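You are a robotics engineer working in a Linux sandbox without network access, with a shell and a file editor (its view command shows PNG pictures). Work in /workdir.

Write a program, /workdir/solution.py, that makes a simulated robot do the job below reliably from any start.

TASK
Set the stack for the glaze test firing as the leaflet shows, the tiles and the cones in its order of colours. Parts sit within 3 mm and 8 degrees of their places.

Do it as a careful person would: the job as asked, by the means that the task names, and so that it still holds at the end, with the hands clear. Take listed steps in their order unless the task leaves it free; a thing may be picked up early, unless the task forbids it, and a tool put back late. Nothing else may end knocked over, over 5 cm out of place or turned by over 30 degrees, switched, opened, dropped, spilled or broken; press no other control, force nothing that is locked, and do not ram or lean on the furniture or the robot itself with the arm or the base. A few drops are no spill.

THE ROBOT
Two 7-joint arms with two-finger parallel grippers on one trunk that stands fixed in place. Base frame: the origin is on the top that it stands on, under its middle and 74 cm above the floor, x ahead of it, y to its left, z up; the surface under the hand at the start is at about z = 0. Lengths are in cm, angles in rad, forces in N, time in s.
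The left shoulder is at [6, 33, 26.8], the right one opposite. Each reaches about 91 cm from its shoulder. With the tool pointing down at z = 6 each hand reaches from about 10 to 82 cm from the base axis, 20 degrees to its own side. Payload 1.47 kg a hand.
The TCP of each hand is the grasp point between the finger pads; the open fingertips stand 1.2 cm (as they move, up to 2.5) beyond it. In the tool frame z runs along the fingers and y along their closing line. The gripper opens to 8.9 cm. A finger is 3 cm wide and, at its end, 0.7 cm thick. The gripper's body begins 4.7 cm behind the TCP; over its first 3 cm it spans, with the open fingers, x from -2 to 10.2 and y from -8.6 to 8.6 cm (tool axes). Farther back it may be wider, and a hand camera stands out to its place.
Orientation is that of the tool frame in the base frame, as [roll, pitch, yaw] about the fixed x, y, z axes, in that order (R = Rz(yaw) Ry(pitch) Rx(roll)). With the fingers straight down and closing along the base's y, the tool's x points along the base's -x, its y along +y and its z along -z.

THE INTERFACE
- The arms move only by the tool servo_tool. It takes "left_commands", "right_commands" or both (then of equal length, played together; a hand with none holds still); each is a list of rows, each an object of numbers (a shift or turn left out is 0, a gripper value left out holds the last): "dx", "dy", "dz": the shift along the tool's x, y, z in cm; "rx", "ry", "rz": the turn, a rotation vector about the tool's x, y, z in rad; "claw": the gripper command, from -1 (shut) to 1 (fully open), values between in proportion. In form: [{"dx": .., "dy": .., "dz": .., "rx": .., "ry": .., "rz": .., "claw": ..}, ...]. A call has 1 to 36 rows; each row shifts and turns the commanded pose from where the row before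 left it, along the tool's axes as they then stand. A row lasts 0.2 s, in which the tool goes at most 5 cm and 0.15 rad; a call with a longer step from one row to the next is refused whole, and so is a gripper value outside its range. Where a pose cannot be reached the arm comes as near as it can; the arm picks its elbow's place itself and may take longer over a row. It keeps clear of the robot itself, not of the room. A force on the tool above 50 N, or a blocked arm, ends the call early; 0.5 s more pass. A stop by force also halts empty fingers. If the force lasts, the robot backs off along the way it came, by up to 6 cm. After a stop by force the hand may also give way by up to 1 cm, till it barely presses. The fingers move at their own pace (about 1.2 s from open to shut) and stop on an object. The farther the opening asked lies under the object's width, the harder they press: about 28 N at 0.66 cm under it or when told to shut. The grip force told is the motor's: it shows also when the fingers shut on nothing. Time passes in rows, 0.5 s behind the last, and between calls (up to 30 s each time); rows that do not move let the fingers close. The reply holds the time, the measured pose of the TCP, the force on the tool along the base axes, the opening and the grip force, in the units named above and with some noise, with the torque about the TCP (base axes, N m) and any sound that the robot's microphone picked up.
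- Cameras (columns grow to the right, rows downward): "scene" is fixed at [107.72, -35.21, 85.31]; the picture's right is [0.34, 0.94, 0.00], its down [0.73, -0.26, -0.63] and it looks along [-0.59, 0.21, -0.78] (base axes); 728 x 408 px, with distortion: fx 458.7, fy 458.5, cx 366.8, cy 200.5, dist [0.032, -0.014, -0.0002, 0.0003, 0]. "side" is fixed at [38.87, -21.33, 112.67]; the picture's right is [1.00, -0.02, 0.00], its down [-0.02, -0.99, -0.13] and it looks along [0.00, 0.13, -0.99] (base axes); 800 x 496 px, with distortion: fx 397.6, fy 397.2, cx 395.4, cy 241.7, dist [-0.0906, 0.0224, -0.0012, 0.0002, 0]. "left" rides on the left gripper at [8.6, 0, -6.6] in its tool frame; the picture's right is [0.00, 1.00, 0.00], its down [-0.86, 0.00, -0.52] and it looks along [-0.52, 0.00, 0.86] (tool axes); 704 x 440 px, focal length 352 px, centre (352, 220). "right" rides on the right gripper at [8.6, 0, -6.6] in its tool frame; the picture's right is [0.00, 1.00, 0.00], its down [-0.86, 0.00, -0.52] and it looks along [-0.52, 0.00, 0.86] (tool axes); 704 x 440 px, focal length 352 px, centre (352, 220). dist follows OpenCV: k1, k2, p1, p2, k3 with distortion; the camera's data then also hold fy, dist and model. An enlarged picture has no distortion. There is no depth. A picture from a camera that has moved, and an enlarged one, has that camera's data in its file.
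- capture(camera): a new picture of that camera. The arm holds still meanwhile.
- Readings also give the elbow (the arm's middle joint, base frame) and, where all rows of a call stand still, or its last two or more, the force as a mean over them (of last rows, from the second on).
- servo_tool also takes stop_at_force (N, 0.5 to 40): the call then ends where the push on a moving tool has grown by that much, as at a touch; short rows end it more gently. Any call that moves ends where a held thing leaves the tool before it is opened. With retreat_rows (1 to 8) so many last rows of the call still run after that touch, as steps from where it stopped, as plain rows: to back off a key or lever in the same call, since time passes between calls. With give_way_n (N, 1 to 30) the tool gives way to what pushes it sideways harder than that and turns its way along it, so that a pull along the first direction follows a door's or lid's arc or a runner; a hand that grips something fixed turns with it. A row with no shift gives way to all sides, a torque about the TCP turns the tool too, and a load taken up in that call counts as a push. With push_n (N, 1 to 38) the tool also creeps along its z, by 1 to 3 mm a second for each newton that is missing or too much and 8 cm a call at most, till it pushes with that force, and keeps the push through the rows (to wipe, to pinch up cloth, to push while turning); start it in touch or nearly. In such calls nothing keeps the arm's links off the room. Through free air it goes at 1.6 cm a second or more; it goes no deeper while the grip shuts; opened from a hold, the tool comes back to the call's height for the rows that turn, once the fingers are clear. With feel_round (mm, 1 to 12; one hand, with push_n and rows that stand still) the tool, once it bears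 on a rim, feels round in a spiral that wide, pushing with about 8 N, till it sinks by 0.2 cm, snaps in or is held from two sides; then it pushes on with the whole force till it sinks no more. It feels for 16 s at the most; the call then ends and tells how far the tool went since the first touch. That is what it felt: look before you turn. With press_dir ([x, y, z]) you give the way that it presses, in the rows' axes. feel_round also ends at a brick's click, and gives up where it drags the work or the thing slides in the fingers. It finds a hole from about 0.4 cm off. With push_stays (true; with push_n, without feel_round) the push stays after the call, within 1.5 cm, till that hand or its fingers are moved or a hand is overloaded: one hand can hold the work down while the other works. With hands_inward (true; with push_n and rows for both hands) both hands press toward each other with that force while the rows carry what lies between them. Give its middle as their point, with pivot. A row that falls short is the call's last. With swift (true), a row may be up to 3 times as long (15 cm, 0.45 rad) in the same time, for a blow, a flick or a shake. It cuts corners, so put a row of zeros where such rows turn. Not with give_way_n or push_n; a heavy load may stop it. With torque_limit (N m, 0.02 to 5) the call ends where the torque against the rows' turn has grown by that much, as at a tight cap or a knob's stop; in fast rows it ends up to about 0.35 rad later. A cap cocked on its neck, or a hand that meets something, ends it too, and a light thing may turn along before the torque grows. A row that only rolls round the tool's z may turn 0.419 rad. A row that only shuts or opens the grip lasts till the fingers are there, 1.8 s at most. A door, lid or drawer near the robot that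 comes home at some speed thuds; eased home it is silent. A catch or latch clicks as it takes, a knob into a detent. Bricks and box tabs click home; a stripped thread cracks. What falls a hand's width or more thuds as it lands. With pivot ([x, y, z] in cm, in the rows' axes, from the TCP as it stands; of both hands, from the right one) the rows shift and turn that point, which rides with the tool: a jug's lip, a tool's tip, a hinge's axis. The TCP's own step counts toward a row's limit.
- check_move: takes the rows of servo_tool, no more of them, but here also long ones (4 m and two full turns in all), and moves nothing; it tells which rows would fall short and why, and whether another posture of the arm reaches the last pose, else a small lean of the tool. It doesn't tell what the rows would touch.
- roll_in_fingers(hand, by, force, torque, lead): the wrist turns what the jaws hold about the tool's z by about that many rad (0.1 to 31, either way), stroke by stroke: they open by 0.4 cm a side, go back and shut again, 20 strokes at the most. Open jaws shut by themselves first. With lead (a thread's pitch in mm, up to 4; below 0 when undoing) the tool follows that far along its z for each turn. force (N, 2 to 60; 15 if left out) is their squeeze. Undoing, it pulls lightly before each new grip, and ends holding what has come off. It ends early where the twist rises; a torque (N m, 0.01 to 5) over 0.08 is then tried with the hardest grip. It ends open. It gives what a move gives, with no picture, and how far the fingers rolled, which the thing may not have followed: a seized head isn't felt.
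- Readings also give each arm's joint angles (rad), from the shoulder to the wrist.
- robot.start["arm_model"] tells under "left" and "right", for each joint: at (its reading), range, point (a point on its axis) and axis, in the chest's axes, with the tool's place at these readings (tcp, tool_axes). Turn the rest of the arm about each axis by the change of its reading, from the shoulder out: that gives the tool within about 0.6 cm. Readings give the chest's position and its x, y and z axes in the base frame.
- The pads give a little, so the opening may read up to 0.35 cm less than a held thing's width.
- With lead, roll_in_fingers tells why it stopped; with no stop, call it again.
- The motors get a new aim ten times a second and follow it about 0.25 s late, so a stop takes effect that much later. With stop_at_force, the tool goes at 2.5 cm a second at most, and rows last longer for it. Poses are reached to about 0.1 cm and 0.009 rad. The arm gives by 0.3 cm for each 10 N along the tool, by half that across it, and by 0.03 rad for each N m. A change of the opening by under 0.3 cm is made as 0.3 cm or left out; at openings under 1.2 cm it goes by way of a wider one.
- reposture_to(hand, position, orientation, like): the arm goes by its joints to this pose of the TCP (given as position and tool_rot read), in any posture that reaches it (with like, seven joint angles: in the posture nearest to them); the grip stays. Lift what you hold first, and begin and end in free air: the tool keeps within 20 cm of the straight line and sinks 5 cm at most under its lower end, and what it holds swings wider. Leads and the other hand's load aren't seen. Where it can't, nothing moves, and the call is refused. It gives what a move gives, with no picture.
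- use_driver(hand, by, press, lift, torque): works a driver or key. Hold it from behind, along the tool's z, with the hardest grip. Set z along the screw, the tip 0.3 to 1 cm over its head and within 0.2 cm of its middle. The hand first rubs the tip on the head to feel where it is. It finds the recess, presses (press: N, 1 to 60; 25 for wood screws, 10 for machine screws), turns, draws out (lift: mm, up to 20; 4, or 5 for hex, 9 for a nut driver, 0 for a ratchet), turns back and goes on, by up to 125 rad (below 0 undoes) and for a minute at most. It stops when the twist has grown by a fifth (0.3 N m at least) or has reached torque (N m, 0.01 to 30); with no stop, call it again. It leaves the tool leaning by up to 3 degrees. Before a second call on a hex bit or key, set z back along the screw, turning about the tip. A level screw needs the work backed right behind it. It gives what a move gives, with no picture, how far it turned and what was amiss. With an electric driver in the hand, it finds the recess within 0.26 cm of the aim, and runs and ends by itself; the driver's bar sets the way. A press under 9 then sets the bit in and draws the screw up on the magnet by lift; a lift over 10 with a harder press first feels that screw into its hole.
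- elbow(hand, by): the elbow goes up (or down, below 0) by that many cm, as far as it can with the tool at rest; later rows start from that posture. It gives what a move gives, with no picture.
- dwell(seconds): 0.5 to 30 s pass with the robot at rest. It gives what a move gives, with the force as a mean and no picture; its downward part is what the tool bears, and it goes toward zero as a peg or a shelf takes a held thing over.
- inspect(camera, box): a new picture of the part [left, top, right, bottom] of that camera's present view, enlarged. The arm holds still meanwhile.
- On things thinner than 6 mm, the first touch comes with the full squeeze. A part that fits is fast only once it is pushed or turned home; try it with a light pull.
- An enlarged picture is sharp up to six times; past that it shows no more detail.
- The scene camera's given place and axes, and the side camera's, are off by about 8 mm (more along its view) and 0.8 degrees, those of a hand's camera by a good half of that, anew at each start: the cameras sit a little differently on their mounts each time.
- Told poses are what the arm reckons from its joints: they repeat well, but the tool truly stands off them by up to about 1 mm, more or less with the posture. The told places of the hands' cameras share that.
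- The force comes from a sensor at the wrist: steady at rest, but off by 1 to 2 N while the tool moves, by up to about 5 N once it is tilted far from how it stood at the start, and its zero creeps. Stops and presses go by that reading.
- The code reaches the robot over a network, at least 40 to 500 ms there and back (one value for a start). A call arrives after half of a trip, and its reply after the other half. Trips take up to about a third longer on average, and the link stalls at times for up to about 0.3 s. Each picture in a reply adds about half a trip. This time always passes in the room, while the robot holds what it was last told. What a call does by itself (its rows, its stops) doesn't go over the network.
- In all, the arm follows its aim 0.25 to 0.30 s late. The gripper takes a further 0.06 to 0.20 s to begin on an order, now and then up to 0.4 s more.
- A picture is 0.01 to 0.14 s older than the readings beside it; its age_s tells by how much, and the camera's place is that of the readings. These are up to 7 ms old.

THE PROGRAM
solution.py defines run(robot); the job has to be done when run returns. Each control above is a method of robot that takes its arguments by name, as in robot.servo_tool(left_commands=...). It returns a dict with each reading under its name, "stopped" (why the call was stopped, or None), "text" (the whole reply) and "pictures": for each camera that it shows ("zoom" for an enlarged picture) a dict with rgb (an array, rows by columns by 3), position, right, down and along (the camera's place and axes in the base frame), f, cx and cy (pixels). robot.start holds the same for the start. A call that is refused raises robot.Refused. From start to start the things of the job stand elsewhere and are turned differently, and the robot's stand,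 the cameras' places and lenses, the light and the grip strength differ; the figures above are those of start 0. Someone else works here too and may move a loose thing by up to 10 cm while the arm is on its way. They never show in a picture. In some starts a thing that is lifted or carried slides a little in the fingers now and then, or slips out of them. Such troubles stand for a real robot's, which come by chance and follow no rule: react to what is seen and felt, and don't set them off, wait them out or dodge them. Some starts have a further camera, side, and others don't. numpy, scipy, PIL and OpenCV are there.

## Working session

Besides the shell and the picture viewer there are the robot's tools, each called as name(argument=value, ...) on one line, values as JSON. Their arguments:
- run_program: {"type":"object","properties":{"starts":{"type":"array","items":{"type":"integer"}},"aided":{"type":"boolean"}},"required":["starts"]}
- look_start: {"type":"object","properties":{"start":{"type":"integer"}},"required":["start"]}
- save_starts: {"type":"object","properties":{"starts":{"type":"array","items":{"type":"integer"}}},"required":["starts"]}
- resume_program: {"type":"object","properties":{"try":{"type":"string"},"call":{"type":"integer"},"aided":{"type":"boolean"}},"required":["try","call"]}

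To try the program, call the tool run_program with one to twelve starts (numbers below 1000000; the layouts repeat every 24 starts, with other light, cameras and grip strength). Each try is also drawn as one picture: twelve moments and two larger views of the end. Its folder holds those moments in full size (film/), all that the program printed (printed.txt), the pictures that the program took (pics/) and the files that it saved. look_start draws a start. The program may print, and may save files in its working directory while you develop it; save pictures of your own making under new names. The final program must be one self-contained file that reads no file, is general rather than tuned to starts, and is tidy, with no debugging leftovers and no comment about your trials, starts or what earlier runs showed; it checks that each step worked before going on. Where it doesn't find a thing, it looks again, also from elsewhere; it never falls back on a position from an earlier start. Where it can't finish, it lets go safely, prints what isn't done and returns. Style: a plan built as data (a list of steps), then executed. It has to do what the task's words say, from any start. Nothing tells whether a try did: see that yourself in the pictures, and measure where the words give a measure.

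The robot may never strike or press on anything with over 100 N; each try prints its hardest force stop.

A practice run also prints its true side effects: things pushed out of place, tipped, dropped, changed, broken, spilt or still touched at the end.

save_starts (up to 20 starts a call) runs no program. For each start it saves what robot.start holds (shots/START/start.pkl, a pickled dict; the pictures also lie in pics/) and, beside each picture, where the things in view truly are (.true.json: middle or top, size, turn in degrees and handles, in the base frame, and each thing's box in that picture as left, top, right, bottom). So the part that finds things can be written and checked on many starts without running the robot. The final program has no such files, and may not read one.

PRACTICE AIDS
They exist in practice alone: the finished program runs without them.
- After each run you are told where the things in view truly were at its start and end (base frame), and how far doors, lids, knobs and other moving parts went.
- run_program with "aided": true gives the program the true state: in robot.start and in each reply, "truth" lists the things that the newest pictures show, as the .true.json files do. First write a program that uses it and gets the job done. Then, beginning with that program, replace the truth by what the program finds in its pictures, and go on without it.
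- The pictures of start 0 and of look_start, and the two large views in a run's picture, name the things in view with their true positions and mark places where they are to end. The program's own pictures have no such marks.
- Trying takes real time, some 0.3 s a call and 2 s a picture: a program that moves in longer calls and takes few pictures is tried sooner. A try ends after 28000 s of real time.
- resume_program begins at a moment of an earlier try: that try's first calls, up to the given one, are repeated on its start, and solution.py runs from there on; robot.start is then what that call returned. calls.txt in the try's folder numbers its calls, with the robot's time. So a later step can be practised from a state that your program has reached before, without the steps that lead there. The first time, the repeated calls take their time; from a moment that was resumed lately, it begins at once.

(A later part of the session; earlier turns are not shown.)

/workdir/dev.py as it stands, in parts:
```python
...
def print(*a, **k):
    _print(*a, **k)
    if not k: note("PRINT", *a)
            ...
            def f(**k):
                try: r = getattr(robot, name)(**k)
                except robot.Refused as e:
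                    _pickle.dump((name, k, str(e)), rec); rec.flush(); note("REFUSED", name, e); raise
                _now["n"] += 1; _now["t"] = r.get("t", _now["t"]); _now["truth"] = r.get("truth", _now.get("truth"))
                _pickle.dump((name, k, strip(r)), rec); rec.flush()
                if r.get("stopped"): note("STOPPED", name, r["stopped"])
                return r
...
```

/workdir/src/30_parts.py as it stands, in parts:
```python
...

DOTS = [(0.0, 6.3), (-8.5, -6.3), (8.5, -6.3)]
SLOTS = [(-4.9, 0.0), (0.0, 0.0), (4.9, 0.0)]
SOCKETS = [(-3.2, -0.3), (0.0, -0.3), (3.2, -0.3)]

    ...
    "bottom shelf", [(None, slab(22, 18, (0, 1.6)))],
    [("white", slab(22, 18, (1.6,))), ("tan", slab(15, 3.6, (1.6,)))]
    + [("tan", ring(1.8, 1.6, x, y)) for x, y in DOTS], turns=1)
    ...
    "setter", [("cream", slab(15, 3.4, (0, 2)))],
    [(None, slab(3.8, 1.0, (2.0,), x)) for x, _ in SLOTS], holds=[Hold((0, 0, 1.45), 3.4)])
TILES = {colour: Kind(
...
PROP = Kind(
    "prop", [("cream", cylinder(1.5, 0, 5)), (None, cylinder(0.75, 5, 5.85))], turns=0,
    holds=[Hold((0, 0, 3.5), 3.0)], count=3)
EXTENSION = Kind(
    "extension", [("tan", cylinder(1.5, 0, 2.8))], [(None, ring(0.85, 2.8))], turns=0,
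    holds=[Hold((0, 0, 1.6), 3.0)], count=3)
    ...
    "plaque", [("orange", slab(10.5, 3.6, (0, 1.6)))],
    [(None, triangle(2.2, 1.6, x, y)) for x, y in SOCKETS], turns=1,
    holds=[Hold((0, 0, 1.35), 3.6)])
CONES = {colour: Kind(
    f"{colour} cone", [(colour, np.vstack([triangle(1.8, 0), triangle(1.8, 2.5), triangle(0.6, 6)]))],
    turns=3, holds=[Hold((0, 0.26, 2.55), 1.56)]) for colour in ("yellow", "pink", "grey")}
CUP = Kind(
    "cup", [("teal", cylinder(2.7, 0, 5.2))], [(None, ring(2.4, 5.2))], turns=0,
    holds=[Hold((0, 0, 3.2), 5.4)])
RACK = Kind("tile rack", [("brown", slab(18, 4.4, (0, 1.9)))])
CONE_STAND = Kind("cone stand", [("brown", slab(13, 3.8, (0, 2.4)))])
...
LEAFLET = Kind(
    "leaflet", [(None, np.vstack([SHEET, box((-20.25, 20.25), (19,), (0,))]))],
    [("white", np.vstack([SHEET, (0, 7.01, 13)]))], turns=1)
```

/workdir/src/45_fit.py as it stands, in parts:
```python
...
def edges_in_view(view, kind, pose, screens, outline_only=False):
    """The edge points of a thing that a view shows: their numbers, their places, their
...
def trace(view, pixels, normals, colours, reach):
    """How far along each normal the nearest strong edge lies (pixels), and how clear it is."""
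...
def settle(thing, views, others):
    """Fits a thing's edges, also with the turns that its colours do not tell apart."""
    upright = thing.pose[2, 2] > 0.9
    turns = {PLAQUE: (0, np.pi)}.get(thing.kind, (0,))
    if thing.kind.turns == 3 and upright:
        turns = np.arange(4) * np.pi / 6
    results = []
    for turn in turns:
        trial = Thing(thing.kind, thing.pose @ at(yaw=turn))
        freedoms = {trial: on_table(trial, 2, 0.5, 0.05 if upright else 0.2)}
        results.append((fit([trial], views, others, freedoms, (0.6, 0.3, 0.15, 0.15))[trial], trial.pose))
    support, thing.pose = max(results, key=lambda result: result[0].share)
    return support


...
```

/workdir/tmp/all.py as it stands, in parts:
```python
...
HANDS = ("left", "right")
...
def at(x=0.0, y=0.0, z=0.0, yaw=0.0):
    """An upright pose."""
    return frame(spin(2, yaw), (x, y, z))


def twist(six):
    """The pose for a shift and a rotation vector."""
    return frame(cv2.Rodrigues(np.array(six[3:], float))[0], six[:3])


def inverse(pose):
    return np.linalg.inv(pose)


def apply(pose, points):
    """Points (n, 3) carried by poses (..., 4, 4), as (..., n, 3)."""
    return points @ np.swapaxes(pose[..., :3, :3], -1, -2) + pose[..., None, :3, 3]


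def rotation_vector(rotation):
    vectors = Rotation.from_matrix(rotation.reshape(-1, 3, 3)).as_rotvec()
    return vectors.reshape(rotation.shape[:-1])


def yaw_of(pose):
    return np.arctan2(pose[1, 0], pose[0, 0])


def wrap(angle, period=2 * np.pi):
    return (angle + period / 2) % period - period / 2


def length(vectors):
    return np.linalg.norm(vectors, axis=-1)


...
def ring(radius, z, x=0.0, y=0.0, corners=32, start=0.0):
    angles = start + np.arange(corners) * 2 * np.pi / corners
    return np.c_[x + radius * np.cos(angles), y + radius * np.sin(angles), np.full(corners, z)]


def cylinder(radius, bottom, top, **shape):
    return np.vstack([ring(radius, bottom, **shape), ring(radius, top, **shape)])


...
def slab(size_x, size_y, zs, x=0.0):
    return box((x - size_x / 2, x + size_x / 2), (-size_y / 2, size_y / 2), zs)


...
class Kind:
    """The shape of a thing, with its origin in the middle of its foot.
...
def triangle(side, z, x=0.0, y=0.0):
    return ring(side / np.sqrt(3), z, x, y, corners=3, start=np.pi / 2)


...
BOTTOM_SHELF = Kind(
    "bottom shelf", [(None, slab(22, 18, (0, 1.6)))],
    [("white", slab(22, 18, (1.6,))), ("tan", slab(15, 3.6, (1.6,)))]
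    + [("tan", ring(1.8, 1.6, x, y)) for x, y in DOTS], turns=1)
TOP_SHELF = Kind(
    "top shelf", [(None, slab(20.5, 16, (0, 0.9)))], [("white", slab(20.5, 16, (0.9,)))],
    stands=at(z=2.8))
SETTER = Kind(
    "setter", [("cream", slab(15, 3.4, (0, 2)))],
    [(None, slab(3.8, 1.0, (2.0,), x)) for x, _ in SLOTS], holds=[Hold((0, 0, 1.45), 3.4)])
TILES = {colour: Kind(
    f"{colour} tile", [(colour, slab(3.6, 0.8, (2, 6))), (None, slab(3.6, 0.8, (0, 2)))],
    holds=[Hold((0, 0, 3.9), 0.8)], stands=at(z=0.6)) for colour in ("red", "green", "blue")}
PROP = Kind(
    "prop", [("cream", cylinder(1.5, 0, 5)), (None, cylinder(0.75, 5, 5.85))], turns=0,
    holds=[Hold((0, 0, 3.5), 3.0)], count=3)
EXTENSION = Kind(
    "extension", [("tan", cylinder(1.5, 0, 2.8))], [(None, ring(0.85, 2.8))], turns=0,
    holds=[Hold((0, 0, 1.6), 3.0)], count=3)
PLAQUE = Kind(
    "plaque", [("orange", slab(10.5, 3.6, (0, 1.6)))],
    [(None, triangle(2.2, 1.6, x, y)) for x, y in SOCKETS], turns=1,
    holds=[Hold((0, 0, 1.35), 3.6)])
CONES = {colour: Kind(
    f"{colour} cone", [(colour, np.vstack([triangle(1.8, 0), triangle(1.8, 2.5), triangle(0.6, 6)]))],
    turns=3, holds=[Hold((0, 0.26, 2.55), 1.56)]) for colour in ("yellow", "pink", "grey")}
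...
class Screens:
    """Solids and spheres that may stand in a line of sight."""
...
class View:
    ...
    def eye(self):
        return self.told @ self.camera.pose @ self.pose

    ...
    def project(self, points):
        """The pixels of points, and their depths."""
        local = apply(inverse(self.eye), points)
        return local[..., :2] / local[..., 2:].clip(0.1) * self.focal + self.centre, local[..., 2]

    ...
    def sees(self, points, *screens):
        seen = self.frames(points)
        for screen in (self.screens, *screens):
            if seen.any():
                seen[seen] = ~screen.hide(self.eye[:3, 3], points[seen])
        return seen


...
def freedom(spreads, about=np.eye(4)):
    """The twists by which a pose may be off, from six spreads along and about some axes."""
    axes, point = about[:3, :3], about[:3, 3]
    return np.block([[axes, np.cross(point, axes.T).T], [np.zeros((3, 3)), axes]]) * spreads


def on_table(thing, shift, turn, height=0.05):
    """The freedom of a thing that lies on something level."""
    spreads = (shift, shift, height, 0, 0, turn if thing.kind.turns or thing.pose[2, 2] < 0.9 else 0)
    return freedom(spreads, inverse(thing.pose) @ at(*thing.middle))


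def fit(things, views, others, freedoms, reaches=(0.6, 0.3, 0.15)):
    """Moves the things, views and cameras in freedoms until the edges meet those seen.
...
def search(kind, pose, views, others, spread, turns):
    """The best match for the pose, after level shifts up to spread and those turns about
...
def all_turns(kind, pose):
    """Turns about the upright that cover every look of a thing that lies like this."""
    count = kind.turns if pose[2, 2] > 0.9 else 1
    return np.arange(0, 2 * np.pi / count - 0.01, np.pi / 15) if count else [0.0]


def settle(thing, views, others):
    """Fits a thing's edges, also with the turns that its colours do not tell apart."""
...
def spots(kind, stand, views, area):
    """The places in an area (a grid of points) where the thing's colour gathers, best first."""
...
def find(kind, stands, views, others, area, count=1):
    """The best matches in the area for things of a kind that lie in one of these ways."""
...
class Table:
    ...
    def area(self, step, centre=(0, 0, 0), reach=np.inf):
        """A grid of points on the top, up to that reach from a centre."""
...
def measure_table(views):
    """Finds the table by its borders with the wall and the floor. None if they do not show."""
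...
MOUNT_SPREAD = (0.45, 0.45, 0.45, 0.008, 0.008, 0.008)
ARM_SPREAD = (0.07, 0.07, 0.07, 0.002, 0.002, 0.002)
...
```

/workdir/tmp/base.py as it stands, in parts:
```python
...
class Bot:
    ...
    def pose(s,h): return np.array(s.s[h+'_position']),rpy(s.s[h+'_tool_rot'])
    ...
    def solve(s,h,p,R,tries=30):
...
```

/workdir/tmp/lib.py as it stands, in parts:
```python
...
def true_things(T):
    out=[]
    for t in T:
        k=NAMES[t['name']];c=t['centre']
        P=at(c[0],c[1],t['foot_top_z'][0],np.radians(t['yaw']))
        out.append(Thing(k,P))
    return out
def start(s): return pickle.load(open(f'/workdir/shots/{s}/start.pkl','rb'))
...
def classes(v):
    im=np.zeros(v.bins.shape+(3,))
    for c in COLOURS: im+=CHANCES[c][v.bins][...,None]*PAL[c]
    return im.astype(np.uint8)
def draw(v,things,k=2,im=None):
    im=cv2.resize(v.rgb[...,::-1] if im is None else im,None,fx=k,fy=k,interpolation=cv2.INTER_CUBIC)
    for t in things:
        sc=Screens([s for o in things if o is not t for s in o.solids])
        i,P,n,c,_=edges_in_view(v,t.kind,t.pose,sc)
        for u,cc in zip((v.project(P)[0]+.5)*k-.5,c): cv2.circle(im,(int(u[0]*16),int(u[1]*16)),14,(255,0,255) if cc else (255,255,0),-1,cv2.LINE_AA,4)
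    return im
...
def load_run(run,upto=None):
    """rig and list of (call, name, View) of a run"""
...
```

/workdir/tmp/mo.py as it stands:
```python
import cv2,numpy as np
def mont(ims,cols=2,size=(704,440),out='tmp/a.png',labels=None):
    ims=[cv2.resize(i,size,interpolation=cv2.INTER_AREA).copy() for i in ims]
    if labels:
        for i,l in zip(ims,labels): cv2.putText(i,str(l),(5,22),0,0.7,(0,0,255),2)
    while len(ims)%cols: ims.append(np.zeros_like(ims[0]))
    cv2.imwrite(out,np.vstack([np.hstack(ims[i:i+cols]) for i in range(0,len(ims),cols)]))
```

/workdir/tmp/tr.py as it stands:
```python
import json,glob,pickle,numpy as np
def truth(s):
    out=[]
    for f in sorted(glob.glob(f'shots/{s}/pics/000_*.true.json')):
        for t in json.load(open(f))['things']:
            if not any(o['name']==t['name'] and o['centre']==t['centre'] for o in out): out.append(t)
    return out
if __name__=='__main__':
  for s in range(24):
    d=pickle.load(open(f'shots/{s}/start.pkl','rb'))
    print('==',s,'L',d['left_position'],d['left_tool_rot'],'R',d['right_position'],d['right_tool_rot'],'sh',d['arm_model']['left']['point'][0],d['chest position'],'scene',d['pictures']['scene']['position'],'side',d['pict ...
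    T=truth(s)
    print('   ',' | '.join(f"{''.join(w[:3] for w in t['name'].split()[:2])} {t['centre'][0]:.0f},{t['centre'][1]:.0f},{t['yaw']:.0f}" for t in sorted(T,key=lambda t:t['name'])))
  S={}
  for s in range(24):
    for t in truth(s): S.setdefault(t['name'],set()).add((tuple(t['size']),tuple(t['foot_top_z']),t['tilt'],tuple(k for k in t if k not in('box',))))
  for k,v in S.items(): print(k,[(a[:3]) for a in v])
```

View /workdir/tmp/a.png

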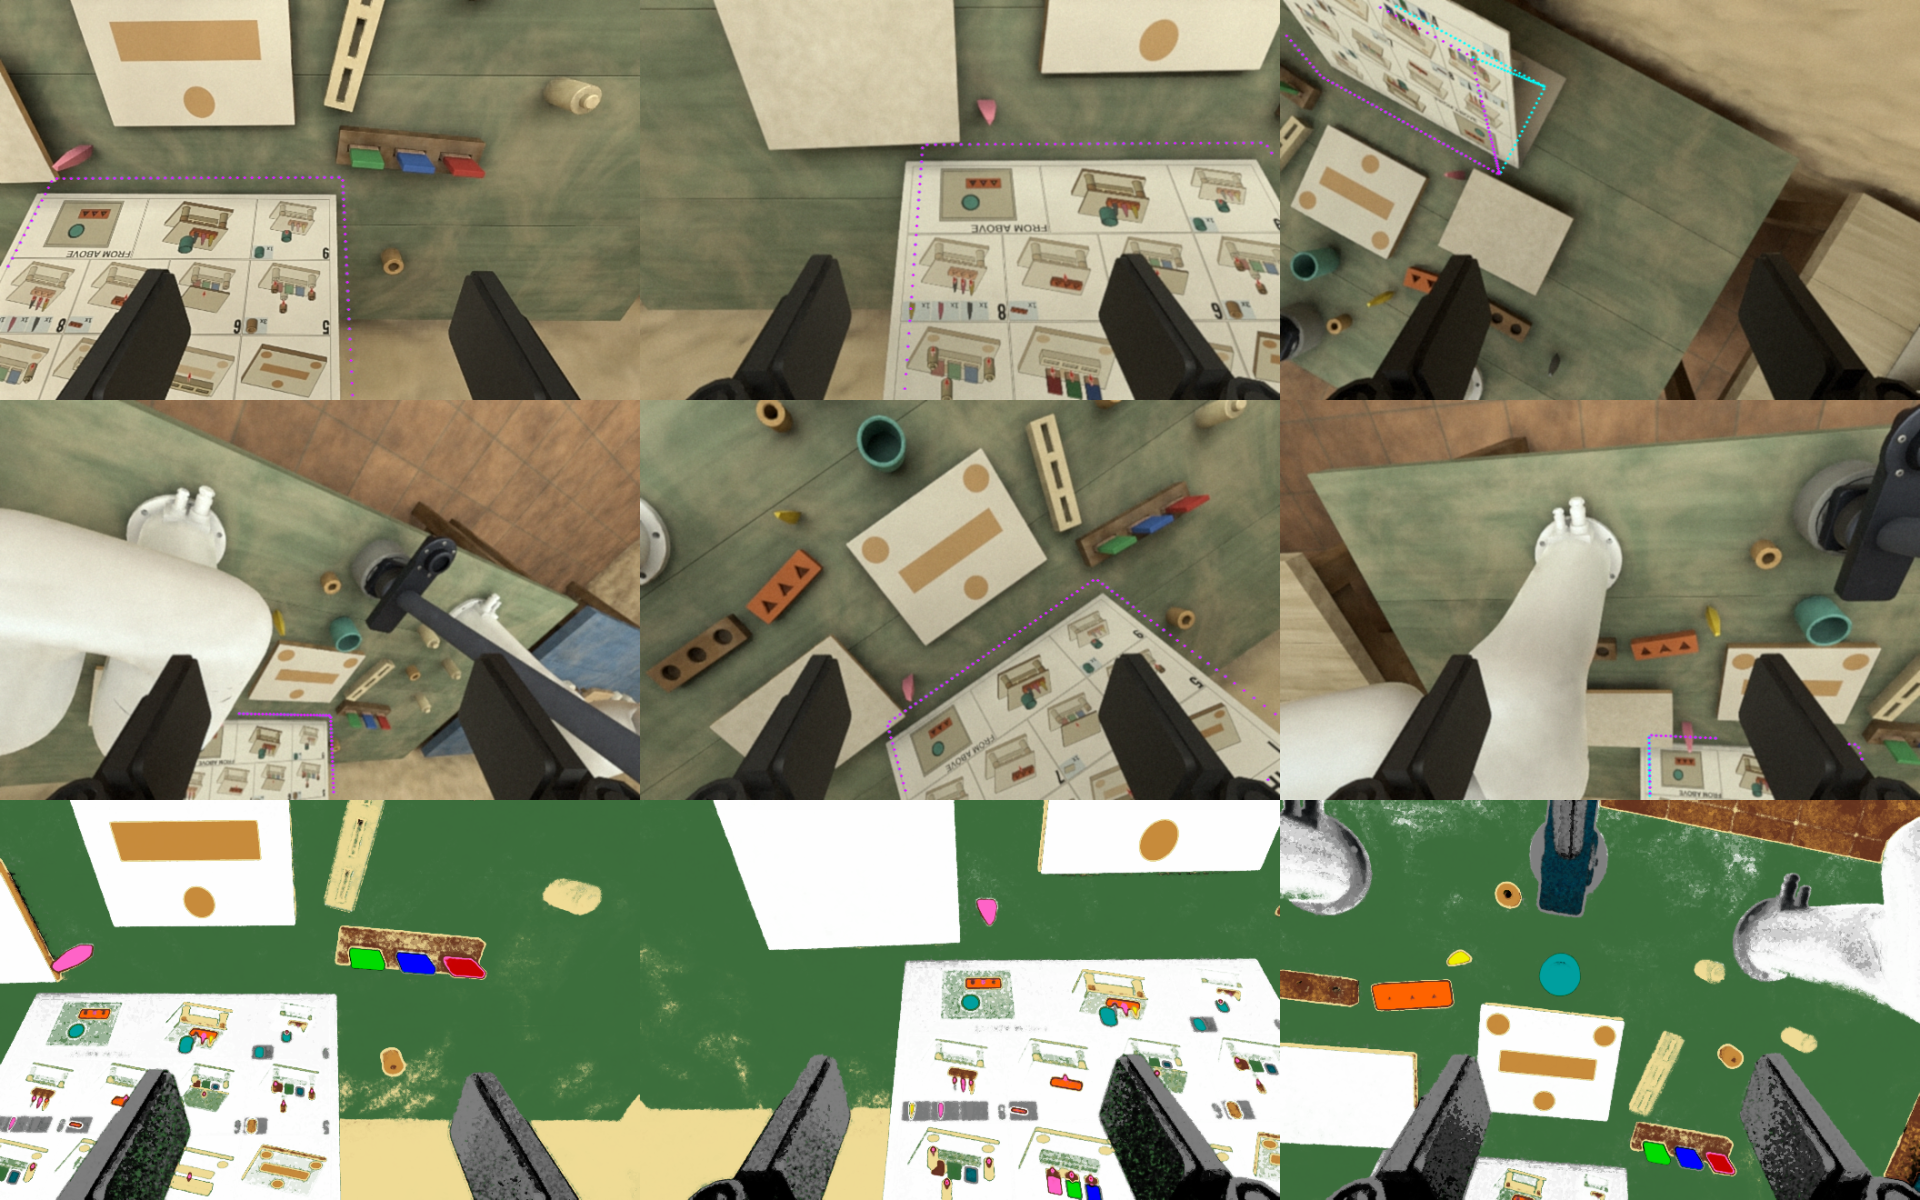

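```bash
cd /workdir && cat > tmp/t12.py <<'EOF'
from lib import *
import lib
run=sys.argv[1]; s=int(run.split('start')[1])
rig,vs=load_run(run)
views=[v for _,m,v in vs if m!='scene']
TT=true_things(truth(s))
for t in TT:
    if t.kind is BOTTOM_SHELF: shelf=t
others=[t for t in TT if t is not shelf]
p0=shelf.pose.copy()
fr={rig.cameras[h]:freedom(MOUNT_SPREAD) for h in HANDS}
fr[shelf]=on_table(shelf,3,.3,0)
t=time.time()
print(fit([shelf],views,TT,fr,(1.5,1.2,.8,.5))[shelf])
fr.update({v:freedom(ARM_SPREAD) for v in views})
print(fit([shelf],views,TT,fr,(.4,.3,.15,.15))[shelf],time.time()-t)
print(p0[:3,3],shelf.pose[:3,3],np.degrees([yaw_of(p0),yaw_of(shelf.pose)]))
for h in HANDS: c=rig.cameras[h];print(c.pose[:3,3],rotation_vector(c.pose[:3,:3]))
print(np.array([np.r_[v.pose[:3,3],100*rotation_vector(v.pose[:3,:3])] for v in views]).std(0))
for t in others:
    p=t.pose.copy(); sup=settle(t,views,TT)
    print(t.kind.name,sup,(t.pose[:3,3]-p[:3,3]).round(2),np.degrees(wrap(yaw_of(t.pose)-yaw_of(p))).round(1))
pickle.dump(([v.pose for v in views],[rig.cameras[h].pose for h in HANDS],[t.pose for t in TT]),open(f'runs/{run}/cal.pkl','wb'))
EOF
python tmp/t12.py 008_start5; python tmp/t12.py 008_start21
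```

```text
Support(share=0.4849941212619418, count=9384)
Support(share=0.7910447514469954, count=9362) 3.337085485458374
[31.1  0.7  0. ] [31.03   0.696  0.   ] [-89.    -89.332]
[0.066 0.08  0.567] [ 0.005 -0.006 -0.005]
[-0.598  0.535  0.243] [ 0.005 -0.     0.004]
[0.015 0.018 0.018 0.084 0.061 0.05 ]
prop Support(share=0.0, count=0) [0. 0. 0.] 0.0
extension Support(share=0.0, count=0) [0. 0. 0.] 0.0
prop Support(share=0.0, count=0) [0. 0. 0.] 0.0
extension Support(share=0.0, count=0) [0. 0. 0.] 0.0
prop Support(share=0.0, count=0) [0. 0. 0.] 0.0
extension Support(share=0.0, count=0) [0. 0. 0.] 0.0
setter Support(share=0.0, count=0) [0. 0. 0.] 0.0
blue tile Support(share=0.0, count=0) [0. 0. 0.] 0.0
green tile Support(share=0.0, count=0) [0. 0. 0.] 0.0
red tile Support(share=0.0, count=0) [0. 0. 0.] 0.0
top shelf Support(share=0.0, count=0) [0. 0. 0.] 0.0
plaque Support(share=0.0, count=0) [0. 0. 0.] 0.0
yellow cone Support(share=0.846370473411838, count=757) [0.21 0.13 0.08] 0.3
pink cone Support(share=0.860015563571882, count=532) [0.12 0.2  0.09] -1.1
grey cone Support(share=0.753579886305051, count=494) [ 0.26 -0.17  0.04] 121.3
Support(share=0.5046314858878699, count=10509)
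Support(share=0.7721264244515211, count=10509) 3.9233345985412598
[40.   0.5  0. ] [40.013  0.402  0.   ] [ 0.    -0.007]
[0.016 0.014 0.403] [ 0.002 -0.004 -0.004]
[-0.111  0.387 -0.083] [0.006 0.005 0.002]
[0.012 0.014 0.019 0.04  0.039 0.024]
prop Support(share=0.0, count=0) [0. 0. 0.] 0.0
extension Support(share=0.0, count=0) [0. 0. 0.] 0.0
prop Support(share=0.0, count=0) [0. 0. 0.] 0.0
extension Support(share=0.0, count=0) [0. 0. 0.] 0.0
prop Support(share=0.0, count=0) [0. 0. 0.] 0.0
extension Support(share=0.0, count=0) [0. 0. 0.] 0.0
setter Support(share=0.0, count=0) [0. 0. 0.] 0.0
blue tile Support(share=0.0, count=0) [0. 0. 0.] 0.0
green tile Support(share=0.0, count=0) [0. 0. 0.] 0.0
red tile Support(share=0.0, count=0) [0. 0. 0.] 0.0
top shelf Support(share=0.0, count=0) [0. 0. 0.] 0.0
plaque Support(share=0.0, count=0) [0. 0. 0.] 0.0
yellow cone Support(share=0.8786838071778446, count=522) [ 0.03 -0.29  0.08] 0.9
pink cone Support(share=0.847344882685005, count=753) [ 0.33 -0.14  0.07] 121.3
grey cone Support(share=0.8516831625326808, count=590) [-0.02 -0.27  0.01] -0.7
```

```bash
cd /workdir && python - <<'EOF'
import re
s=open('src/45_fit.py').read()
s=s.replace("""    results = []
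    for turn in turns:
        trial""","""    results, others = [], [other for other in others if other is not thing]
    for turn in turns:
        trial""")
open('src/45_fit.py','w').write(s)
EOF
cat > tmp/shape.py <<'EOF'
from lib import *
def loadcal(run):
    s=int(run.split('start')[1])
    rig,vs=load_run(run)
    views=[v for _,m,v in vs if m!='scene']
    TT=true_things(truth(s))
    vp,cp,tp=pickle.load(open(f'runs/{run}/cal.pkl','rb'))
    for v,p in zip(views,vp): v.pose=p
    for h,p in zip(HANDS,cp): rig.cameras[h].pose=p
    for t,p in zip(TT,tp): t.pose=p
    return rig,views,TT
def shape(make,p,sets,reaches=(.5,.3,.2,.15,.15),zfree=0.0,maxd=60):
    """sets: list of (thing,views,others)"""
    p=np.array(p,float)
    for reach in reaches:
        k=make(*p); D=[]
        for i in range(len(p)):
            q=p.copy();q[i]+=1e-5; e=make(*q).edges.points
            if e.shape==k.edges.points.shape and np.abs(e-k.edges.points).max()<1e-3: D.append((e-k.edges.points)/1e-5)
            else:
                from scipy.spatial import cKDTree
                j=cKDTree(e).query(k.edges.points)[1]; d=(e[j]-k.edges.points)/1e-5; d[length(d)>30]=0; D.append(d)
        D=np.array(D)
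        R=[];M=[];W=[];S=[];n=len(p)+6*len(sets);F=[]
        for a,(t,views,others) in enumerate(sets):
            t.kind=k; sc=Screens([s for o in others if o is not t for s in o.solids]); f=on_table(t,2,.5,zfree);F.append(f)
            for view in views:
                if length(view.eye[:3,3]-t.middle)>maxd: continue
                index,points,normals,colours,_=edges_in_view(view,k,t.pose,sc)
                if len(index)<3: continue
                px,depth=view.project(points);size=depth/view.focal[0]
                miss,clear=trace(view,px,normals,colours,max(2.5,reach/np.median(size)))
                local=apply(inverse(view.eye),points)
                pull=np.c_[normals,-np.sum(normals*local[:,:2],axis=1)/depth]
                own=pull@view.eye[:3,:3].T@t.pose[:3,:3]
                row=np.zeros((len(index),n)); row[:,:len(p)]=np.einsum('pnk,nk->np',D[:,index],own)
                row[:,len(p)+6*a:len(p)+6*a+6]=np.c_[own,np.cross(k.edges.points[index],own)]@f
                R.append(row);M.append(miss*size);W.append(clear);S.append(np.hypot(.025,.6*size))
        R,M,W,S=map(np.concatenate,(R,M,W,S));x=np.zeros(n)
        for blur in reach*np.array([1,.5,.25,.1,.1]):
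            tr=W/(1+(M-R@x)**2/(S**2+blur**2))**2; A=R.T*tr/(2*S)**2
            x=np.linalg.solve(A@R+np.eye(n),A@M)
        p+=x[:len(p)]
        for a,(t,_,_) in enumerate(sets): t.pose=t.pose@twist(F[a]@x[len(p)+6*a:len(p)+6*a+6])
    print(k.name,p.round(3),'+-',np.sqrt(np.diag(np.linalg.inv(A@R+np.eye(n))))[:len(p)].round(3),'share',(W*np.exp(-((M-R@x)/S)**2/4)).mean().round(3),len(M))
    return p
EOF
python tmp/t12.py 008_start5; python tmp/t12.py 008_start21
cat > tmp/t13.py <<'EOF'
from shape import *
D=[loadcal(r) for r in ('008_start5','008_start21')]
def sets(*ks): return [(t,v,TT) for _,v,TT in D for t in TT if t.kind in ks]
S={k.name:sets(k) for k in (BOTTOM_SHELF,TOP_SHELF,SETTER,PROP,EXTENSION,PLAQUE)}
S['tile']=sets(TILES['red']);S['cone']=sets(CONES['yellow'])
shape(lambda a,b,bx,by,boy,r,dx,dy,dy2:Kind("bottom shelf",[(None,slab(a,b,(0,1.6)))],[("white",slab(a,b,(1.6,))),("tan",slab(bx,by,(1.6,))+(0,boy,0))]+[("tan",ring(r,1.6,x,y)) for x,y in [(0,dy2),(-dx,dy),(dx,dy)]],turns=1),[22,18,15,3.6,0,1.8,8.5,-6.3,6.3],S['bottom shelf'])
shape(lambda a,b,h:Kind("top shelf",[(None,slab(a,b,(0,h)))],[("white",slab(a,b,(h,)))]),[20.5,16,.9],S['top shelf'])
shape(lambda a,b,h,sx,sy,p:Kind("setter",[("cream",slab(a,b,(0,h)))],[(None,slab(sx,sy,(h,),x)) for x in (-p,0,p)]),[15,3.4,2,3.8,1,4.9],S['setter'])
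shape(lambda r,h,r2,h2:Kind("prop",[("cream",cylinder(r,0,h)),(None,cylinder(r2,h,h2))],turns=0),[1.5,5,.75,5.85],S['prop'])
shape(lambda r,h,r2:Kind("ext",[("tan",cylinder(r,0,h))],[(None,ring(r2,h))],turns=0),[1.5,2.8,.85],S['extension'])
shape(lambda a,b,h,s,p,y:Kind("plaque",[("orange",slab(a,b,(0,h)))],[(None,triangle(s,h,x,y)) for x in (-p,0,p)],turns=1),[10.5,3.6,1.6,2.2,3.2,-.3],S['plaque'])
shape(lambda a,b,h,g:Kind("tile",[('red',slab(a,b,(g,h))),(None,slab(a,b,(0,g)))]),[3.6,.8,6,2],S['tile'])
shape(lambda a,h,b,t:Kind("cone",[('yellow',np.vstack([triangle(a,0),triangle(a,h),triangle(b,t)]))],turns=3),[1.8,2.5,.6,6],S['cone'])
EOF
python tmp/t13.py
```

```text
Support(share=0.4849941212619418, count=9384)
Support(share=0.7910447514469954, count=9362) 3.5162410736083984
[31.1  0.7  0. ] [31.03   0.696  0.   ] [-89.    -89.332]
[0.066 0.08  0.567] [ 0.005 -0.006 -0.005]
[-0.598  0.535  0.243] [ 0.005 -0.     0.004]
[0.015 0.018 0.018 0.084 0.061 0.05 ]
prop Support(share=0.8067561929094125, count=1964) [-0.02 -0.02  0.04] 0.0
extension Support(share=0.7998473636407308, count=1501) [-0.05 -0.05  0.1 ] 0.0
prop Support(share=0.7763503135884907, count=1870) [-0.07  0.03 -0.03] 0.0
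extension Support(share=0.8150562072816223, count=1282) [-0.04 -0.01  0.04] 0.0
prop Support(share=0.7785903148650585, count=1521) [-0.04 -0.06  0.01] 0.0
extension Support(share=0.7867012635206175, count=1104) [-0.06 -0.01  0.01] 0.0
setter Support(share=0.8671812257137099, count=5120) [ 0.   -0.01  0.02] -0.3
blue tile Support(share=0.6552199179740404, count=2232) [-0.01 -0.05  0.01] 0.3
green tile Support(share=0.6730898103775331, count=2535) [-0.01  0.    0.15] 0.0
red tile Support(share=0.6427782329606063, count=2252) [-0.08 -0.08 -0.02] 0.0
top shelf Support(share=0.8540058491708115, count=4707) [-0.03 -0.02  0.03] 0.2
plaque Support(share=0.8584043852476037, count=3628) [-0.04 -0.05  0.06] 0.2
yellow cone Support(share=0.8480719605766283, count=1198) [0.22 0.13 0.12] 120.8
pink cone Support(share=0.8651579787304388, count=1089) [0.1  0.19 0.12] -0.6
grey cone Support(share=0.7888528879360153, count=825) [ 0.24 -0.2   0.06] 1.1
Support(share=0.5046314858878699, count=10509)
Support(share=0.7721264244515211, count=10509) 3.222618818283081
[40.   0.5  0. ] [40.013  0.402  0.   ] [ 0.    -0.007]
[0.016 0.014 0.403] [ 0.002 -0.004 -0.004]
[-0.111  0.387 -0.083] [0.006 0.005 0.002]
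[0.012 0.014 0.019 0.04  0.039 0.024]
prop Support(share=0.8249506318617307, count=2373) [ 0.05 -0.07  0.04] 0.0
extension Support(share=0.8294488176615202, count=2078) [ 0.05 -0.05  0.06] 0.0
prop Support(share=0.8192405617833008, count=1650) [ 0.01 -0.08  0.07] 0.0
extension Support(share=0.8191010409459476, count=1658) [-0.01 -0.13  0.06] 0.0
prop Support(share=0.8107829550639226, count=2764) [-0.03 -0.06  0.01] 0.0
extension Support(share=0.8162019061219672, count=2007) [-0.02 -0.12  0.06] 0.0
setter Support(share=0.8341232657917117, count=4834) [-0.02 -0.09  0.05] 0.3
blue tile Support(share=0.6846127647671146, count=2668) [ 0.04 -0.09  0.05] -1.0
green tile Support(share=0.6384836009158188, count=2857) [-0.   -0.09  0.02] -1.2
red tile Support(share=0.6242133579117085, count=2404) [0.02 0.   0.05] -1.5
top shelf Support(share=0.8787406308822286, count=4521) [ 0.02 -0.14  0.03] 0.1
plaque Support(share=0.8137818843234789, count=2823) [ 0.02 -0.13  0.1 ] -0.5
yellow cone Support(share=0.8598895734968385, count=1259) [ 0.04 -0.28  0.17] 120.6
pink cone Support(share=0.8536461600093497, count=1378) [ 0.31 -0.12  0.11] 120.3
grey cone Support(share=0.8346346504391002, count=849) [-0.02 -0.27  0.02] -0.7
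bottom shelf [22.004 18.006 15.41   3.794 -0.186  1.801  8.314 -6.201  6.229] +- [0.005 0.004 0.014 0.007 0.004 0.003 0.006 0.006 0.008] share 0.949 15020
top shelf [20.525 16.033  0.874] +- [0.007 0.006 0.006] share 0.871 7703
setter [15.012  3.407  1.971  3.701  0.901  4.895] +- [0.014 0.007 0.006 0.014 0.007 0.008] share 0.886 7686
prop [1.508 4.955 0.697 5.786] +- [0.002 0.008 0.003 0.012] share 0.83 10193
ext [1.493 2.751 0.756] +- [0.003 0.008 0.004] share 0.899 7456
plaque [10.494  3.613  1.566  2.036  3.201 -0.283] +- [0.012 0.008 0.008 0.016 0.008 0.008] share 0.862 4899
tile [3.501 0.728 5.934 2.169] +- [0.013 0.01  0.019 0.02 ] share 0.757 3901
cone [1.751 2.561 0.721 5.941] +- [0.014 0.088 0.022 0.028] share 0.898 2088
```

```bash
cd /workdir && python - <<'EOF'
s=open('src/30_parts.py').read()
s=s.replace("DOTS = [(0.0, 6.3), (-8.5, -6.3), (8.5, -6.3)]","BAR = (0.0, -0.2)\nDOTS = [(0.0, 6.2), (-8.3, -6.2), (8.3, -6.2)]")
s=s.replace("SOCKETS = [(-3.2, -0.3), (0.0, -0.3), (3.2, -0.3)]","SOCKETS = [(-3.2, -0.27), (0.0, -0.27), (3.2, -0.27)]")
s=s.replace('("tan", slab(15, 3.6, (1.6,)))','("tan", slab(15.4, 3.8, (1.6,)) + (*BAR, 0))')
s=s.replace("slab(3.8, 1.0, (2.0,), x)","slab(3.7, 0.9, (2.0,), x)")
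s=s.replace("triangle(2.2, 1.6, x, y)","triangle(2.04, 1.6, x, y)")
s=s.replace("ring(0.85, 2.8)","ring(0.78, 2.8)")
s=s.replace("cylinder(0.75, 5, 5.85)","cylinder(0.72, 5, 5.85)")
s=s.replace("triangle(0.6, 6)","triangle(0.7, 6)")
s=s.replace("cylinder(2.7, 0, 5.2))], [(None, ring(2.4, 5.2))","cylinder(2.7, 0, 5.4))], [(None, ring(2.4, 5.4))")
open('src/30_parts.py','w').write(s)
EOF
python tmp/t12.py 008_start5 | head -6; python tmp/t12.py 008_start21 | head -6
cat > tmp/t14.py <<'EOF'
from shape import *
D=[loadcal(r) for r in ('008_start5','008_start21')]
S={};TB=[]
for rig,views,TT in D:
    tb=measure_table(views); area=tb.area(.5)
    for k in (CUP,RACK,CONE_STAND):
        t=time.time();f=find(k,[at()],views,[x for x in TT if x.kind not in TILES.values()],area);print(k.name,[(x.pose[:3,3],np.degrees(yaw_of(x.pose)),x.score) for x in f],time.time()-t)
        TT+=f;S.setdefault(k,[]).append((f[0],views,TT))
    sc,th=search(LEAFLET,at(*spots(LEAFLET,at(),views,tb.area(1.5))[0]),views,[],0.6*LEAFLET.radius,all_turns(LEAFLET,at()))
    print(sc,th.pose[:3,3],np.degrees(yaw_of(th.pose)));TT.append(th);S.setdefault(LEAFLET,[]).append((th,views,TT))
shape(lambda r,h,r2,r0:Kind("cup",[("teal",np.vstack([ring(r0,0),ring(r,h)]))],[(None,ring(r2,h))],turns=0),[2.7,5.4,2.4,2.69],S[CUP])
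shape(lambda a,b,h:Kind("rack",[("brown",slab(a,b,(0,h)))]),[18,4.4,1.9],S[RACK])
shape(lambda a,b,h:Kind("stand",[("brown",slab(a,b,(0,h)))]),[13,3.8,2.4],S[CONE_STAND])
def leaf(w,y,z,z0):
    sh=np.array([(x,a,b) for x in (-w/2,w/2) for a,b in ((0,z0),(y,z))])
    return Kind('leaflet',[('white',np.vstack([sh,sh.mean(0)+(0,.01,0)]))],turns=1)
p=shape(leaf,[40.5,15,29,0.1],S[LEAFLET],(3,3,2,2,1.5,1,.6,.4,.3,.2),maxd=100)
ims=[]
for (rig,views,TT),(th,_,_) in zip(D,S[LEAFLET]):
    print(th.pose[:3,3],np.degrees(yaw_of(th.pose)))
    ims+=[draw(v,TT,1) for v in sorted(views,key=lambda v:-v.sees(apply(th.pose,th.kind.edges.points)).sum())[:3]]
mont(ims,3,(640,400))
EOF
python tmp/t14.py
```

```text
Support(share=0.6133371166613554, count=9376)
Support(share=0.9492503506747043, count=9344) 2.8550777435302734
[31.1  0.7  0. ] [31.043  0.698  0.   ] [-89.    -89.324]
[0.074 0.086 0.599] [ 0.005 -0.006 -0.005]
[-0.604  0.511  0.266] [0.005 0.    0.004]
[0.012 0.018 0.013 0.076 0.063 0.046]
Support(share=0.6667728914688056, count=10502)
Support(share=0.9497945492986484, count=10497) 3.4937527179718018
[40.   0.5  0. ] [40.009  0.437  0.   ] [ 0.    -0.003]
[0.001 0.023 0.43 ] [ 0.002 -0.003 -0.004]
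[-0.074  0.318 -0.042] [0.004 0.005 0.001]
[0.01  0.014 0.015 0.037 0.043 0.025]
table 0.0 [63.3 76.8] [100.5   8.2]
cup [(array([15.399,  0.802,  0.028]), 0.0, 1.3254980000973067)] 0.4435458183288574
tile rack [(array([ 14.401, -72.151,   0.015]), 0.046649484420818635, 0.8636595464273062)] 1.781015157699585
cone stand [(array([32.752, 71.873,  0.025]), -0.03179859983945256, 0.8308391149499554)] 2.073140859603882
0.6370894704403547 [47.736  4.489  0.   ] -92.00000000000006
table 90.0 [55.  46.8] [92.7 37.8]
cup [(array([ 8.936, 19.599, -0.005]), 0.0, 1.5391821680749258)] 0.6351809501647949
tile rack [(array([112.278, -22.84 ,   0.021]), 89.88990161632931, 1.1188086454705657)] 1.9223101139068604
cone stand [(array([ 90.137, -39.969,  -0.005]), -0.16915446924151492, 0.7740238179530257)] 2.3119893074035645
0.6310994323127267 [38.189 16.866  0.   ] -4.0
cup [2.726 5.427 2.262 2.488] +- [0.004 0.009 0.005 0.009] share 0.832 4770
rack [18.295  4.413  1.879] +- [0.102 0.039 0.076] share 0.451 386
stand [13.562  4.358  1.766] +- [0.126 0.104 0.083] share 0.353 865
leaflet [40.753 13.759 27.269  0.433] +- [0.044 0.039 0.025 0.027] share 0.306 2329
[50.226  4.142  0.   ] -89.93853620723985
[40.157 15.605  0.   ] 1.1626709470538834
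```

View /workdir/tmp/a.png

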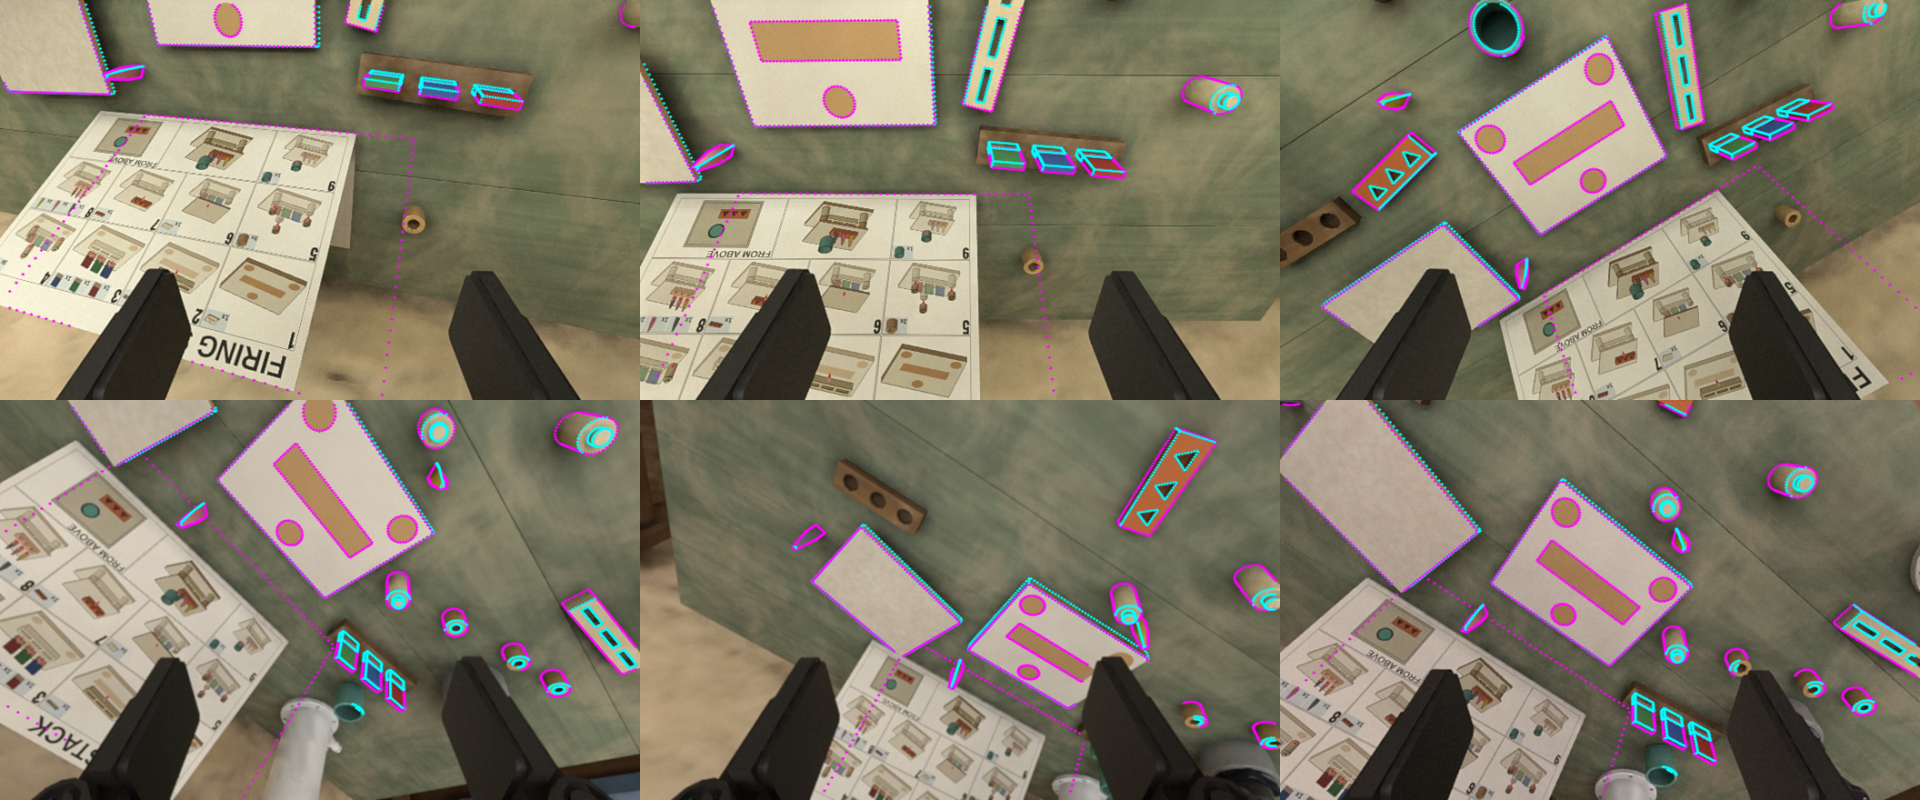

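```bash
cd /workdir && cat > tmp/t10.py <<'EOF'
from lib import *
rig,vs=load_run(sys.argv[1])
vs=vs[:5]
mont([v.rgb[...,::-1] for _,_,v in vs]+[rig.robot.start['pictures']['side']['rgb'][...,::-1]]+[classes(v) for _,_,v in vs],3,(600,375),labels=[f'{n}{m}' for n,m,_ in vs])
EOF
python tmp/t10.py 008_start21; cat tmp/t8.py
```

```text
from lib import *
class R: pass
ims=[]
for s in range(24):
    r=R();r.start=start(s);rig=Rig(r)
    vs=[rig.view(n,p) for n,p in r.start['pictures'].items()]
    for v in vs: v.camera.balance([v])
    print(s,[n for n,c in rig.cameras.items() if c.table is None],end=' ');t=time.time()
    measure_table([v for v in vs if v.camera.table is not None and v.camera is not rig.cameras['side']])
    print('      ',end='');measure_table([v for v in vs if v.camera.table is not None])
print(time.time()-t)
```

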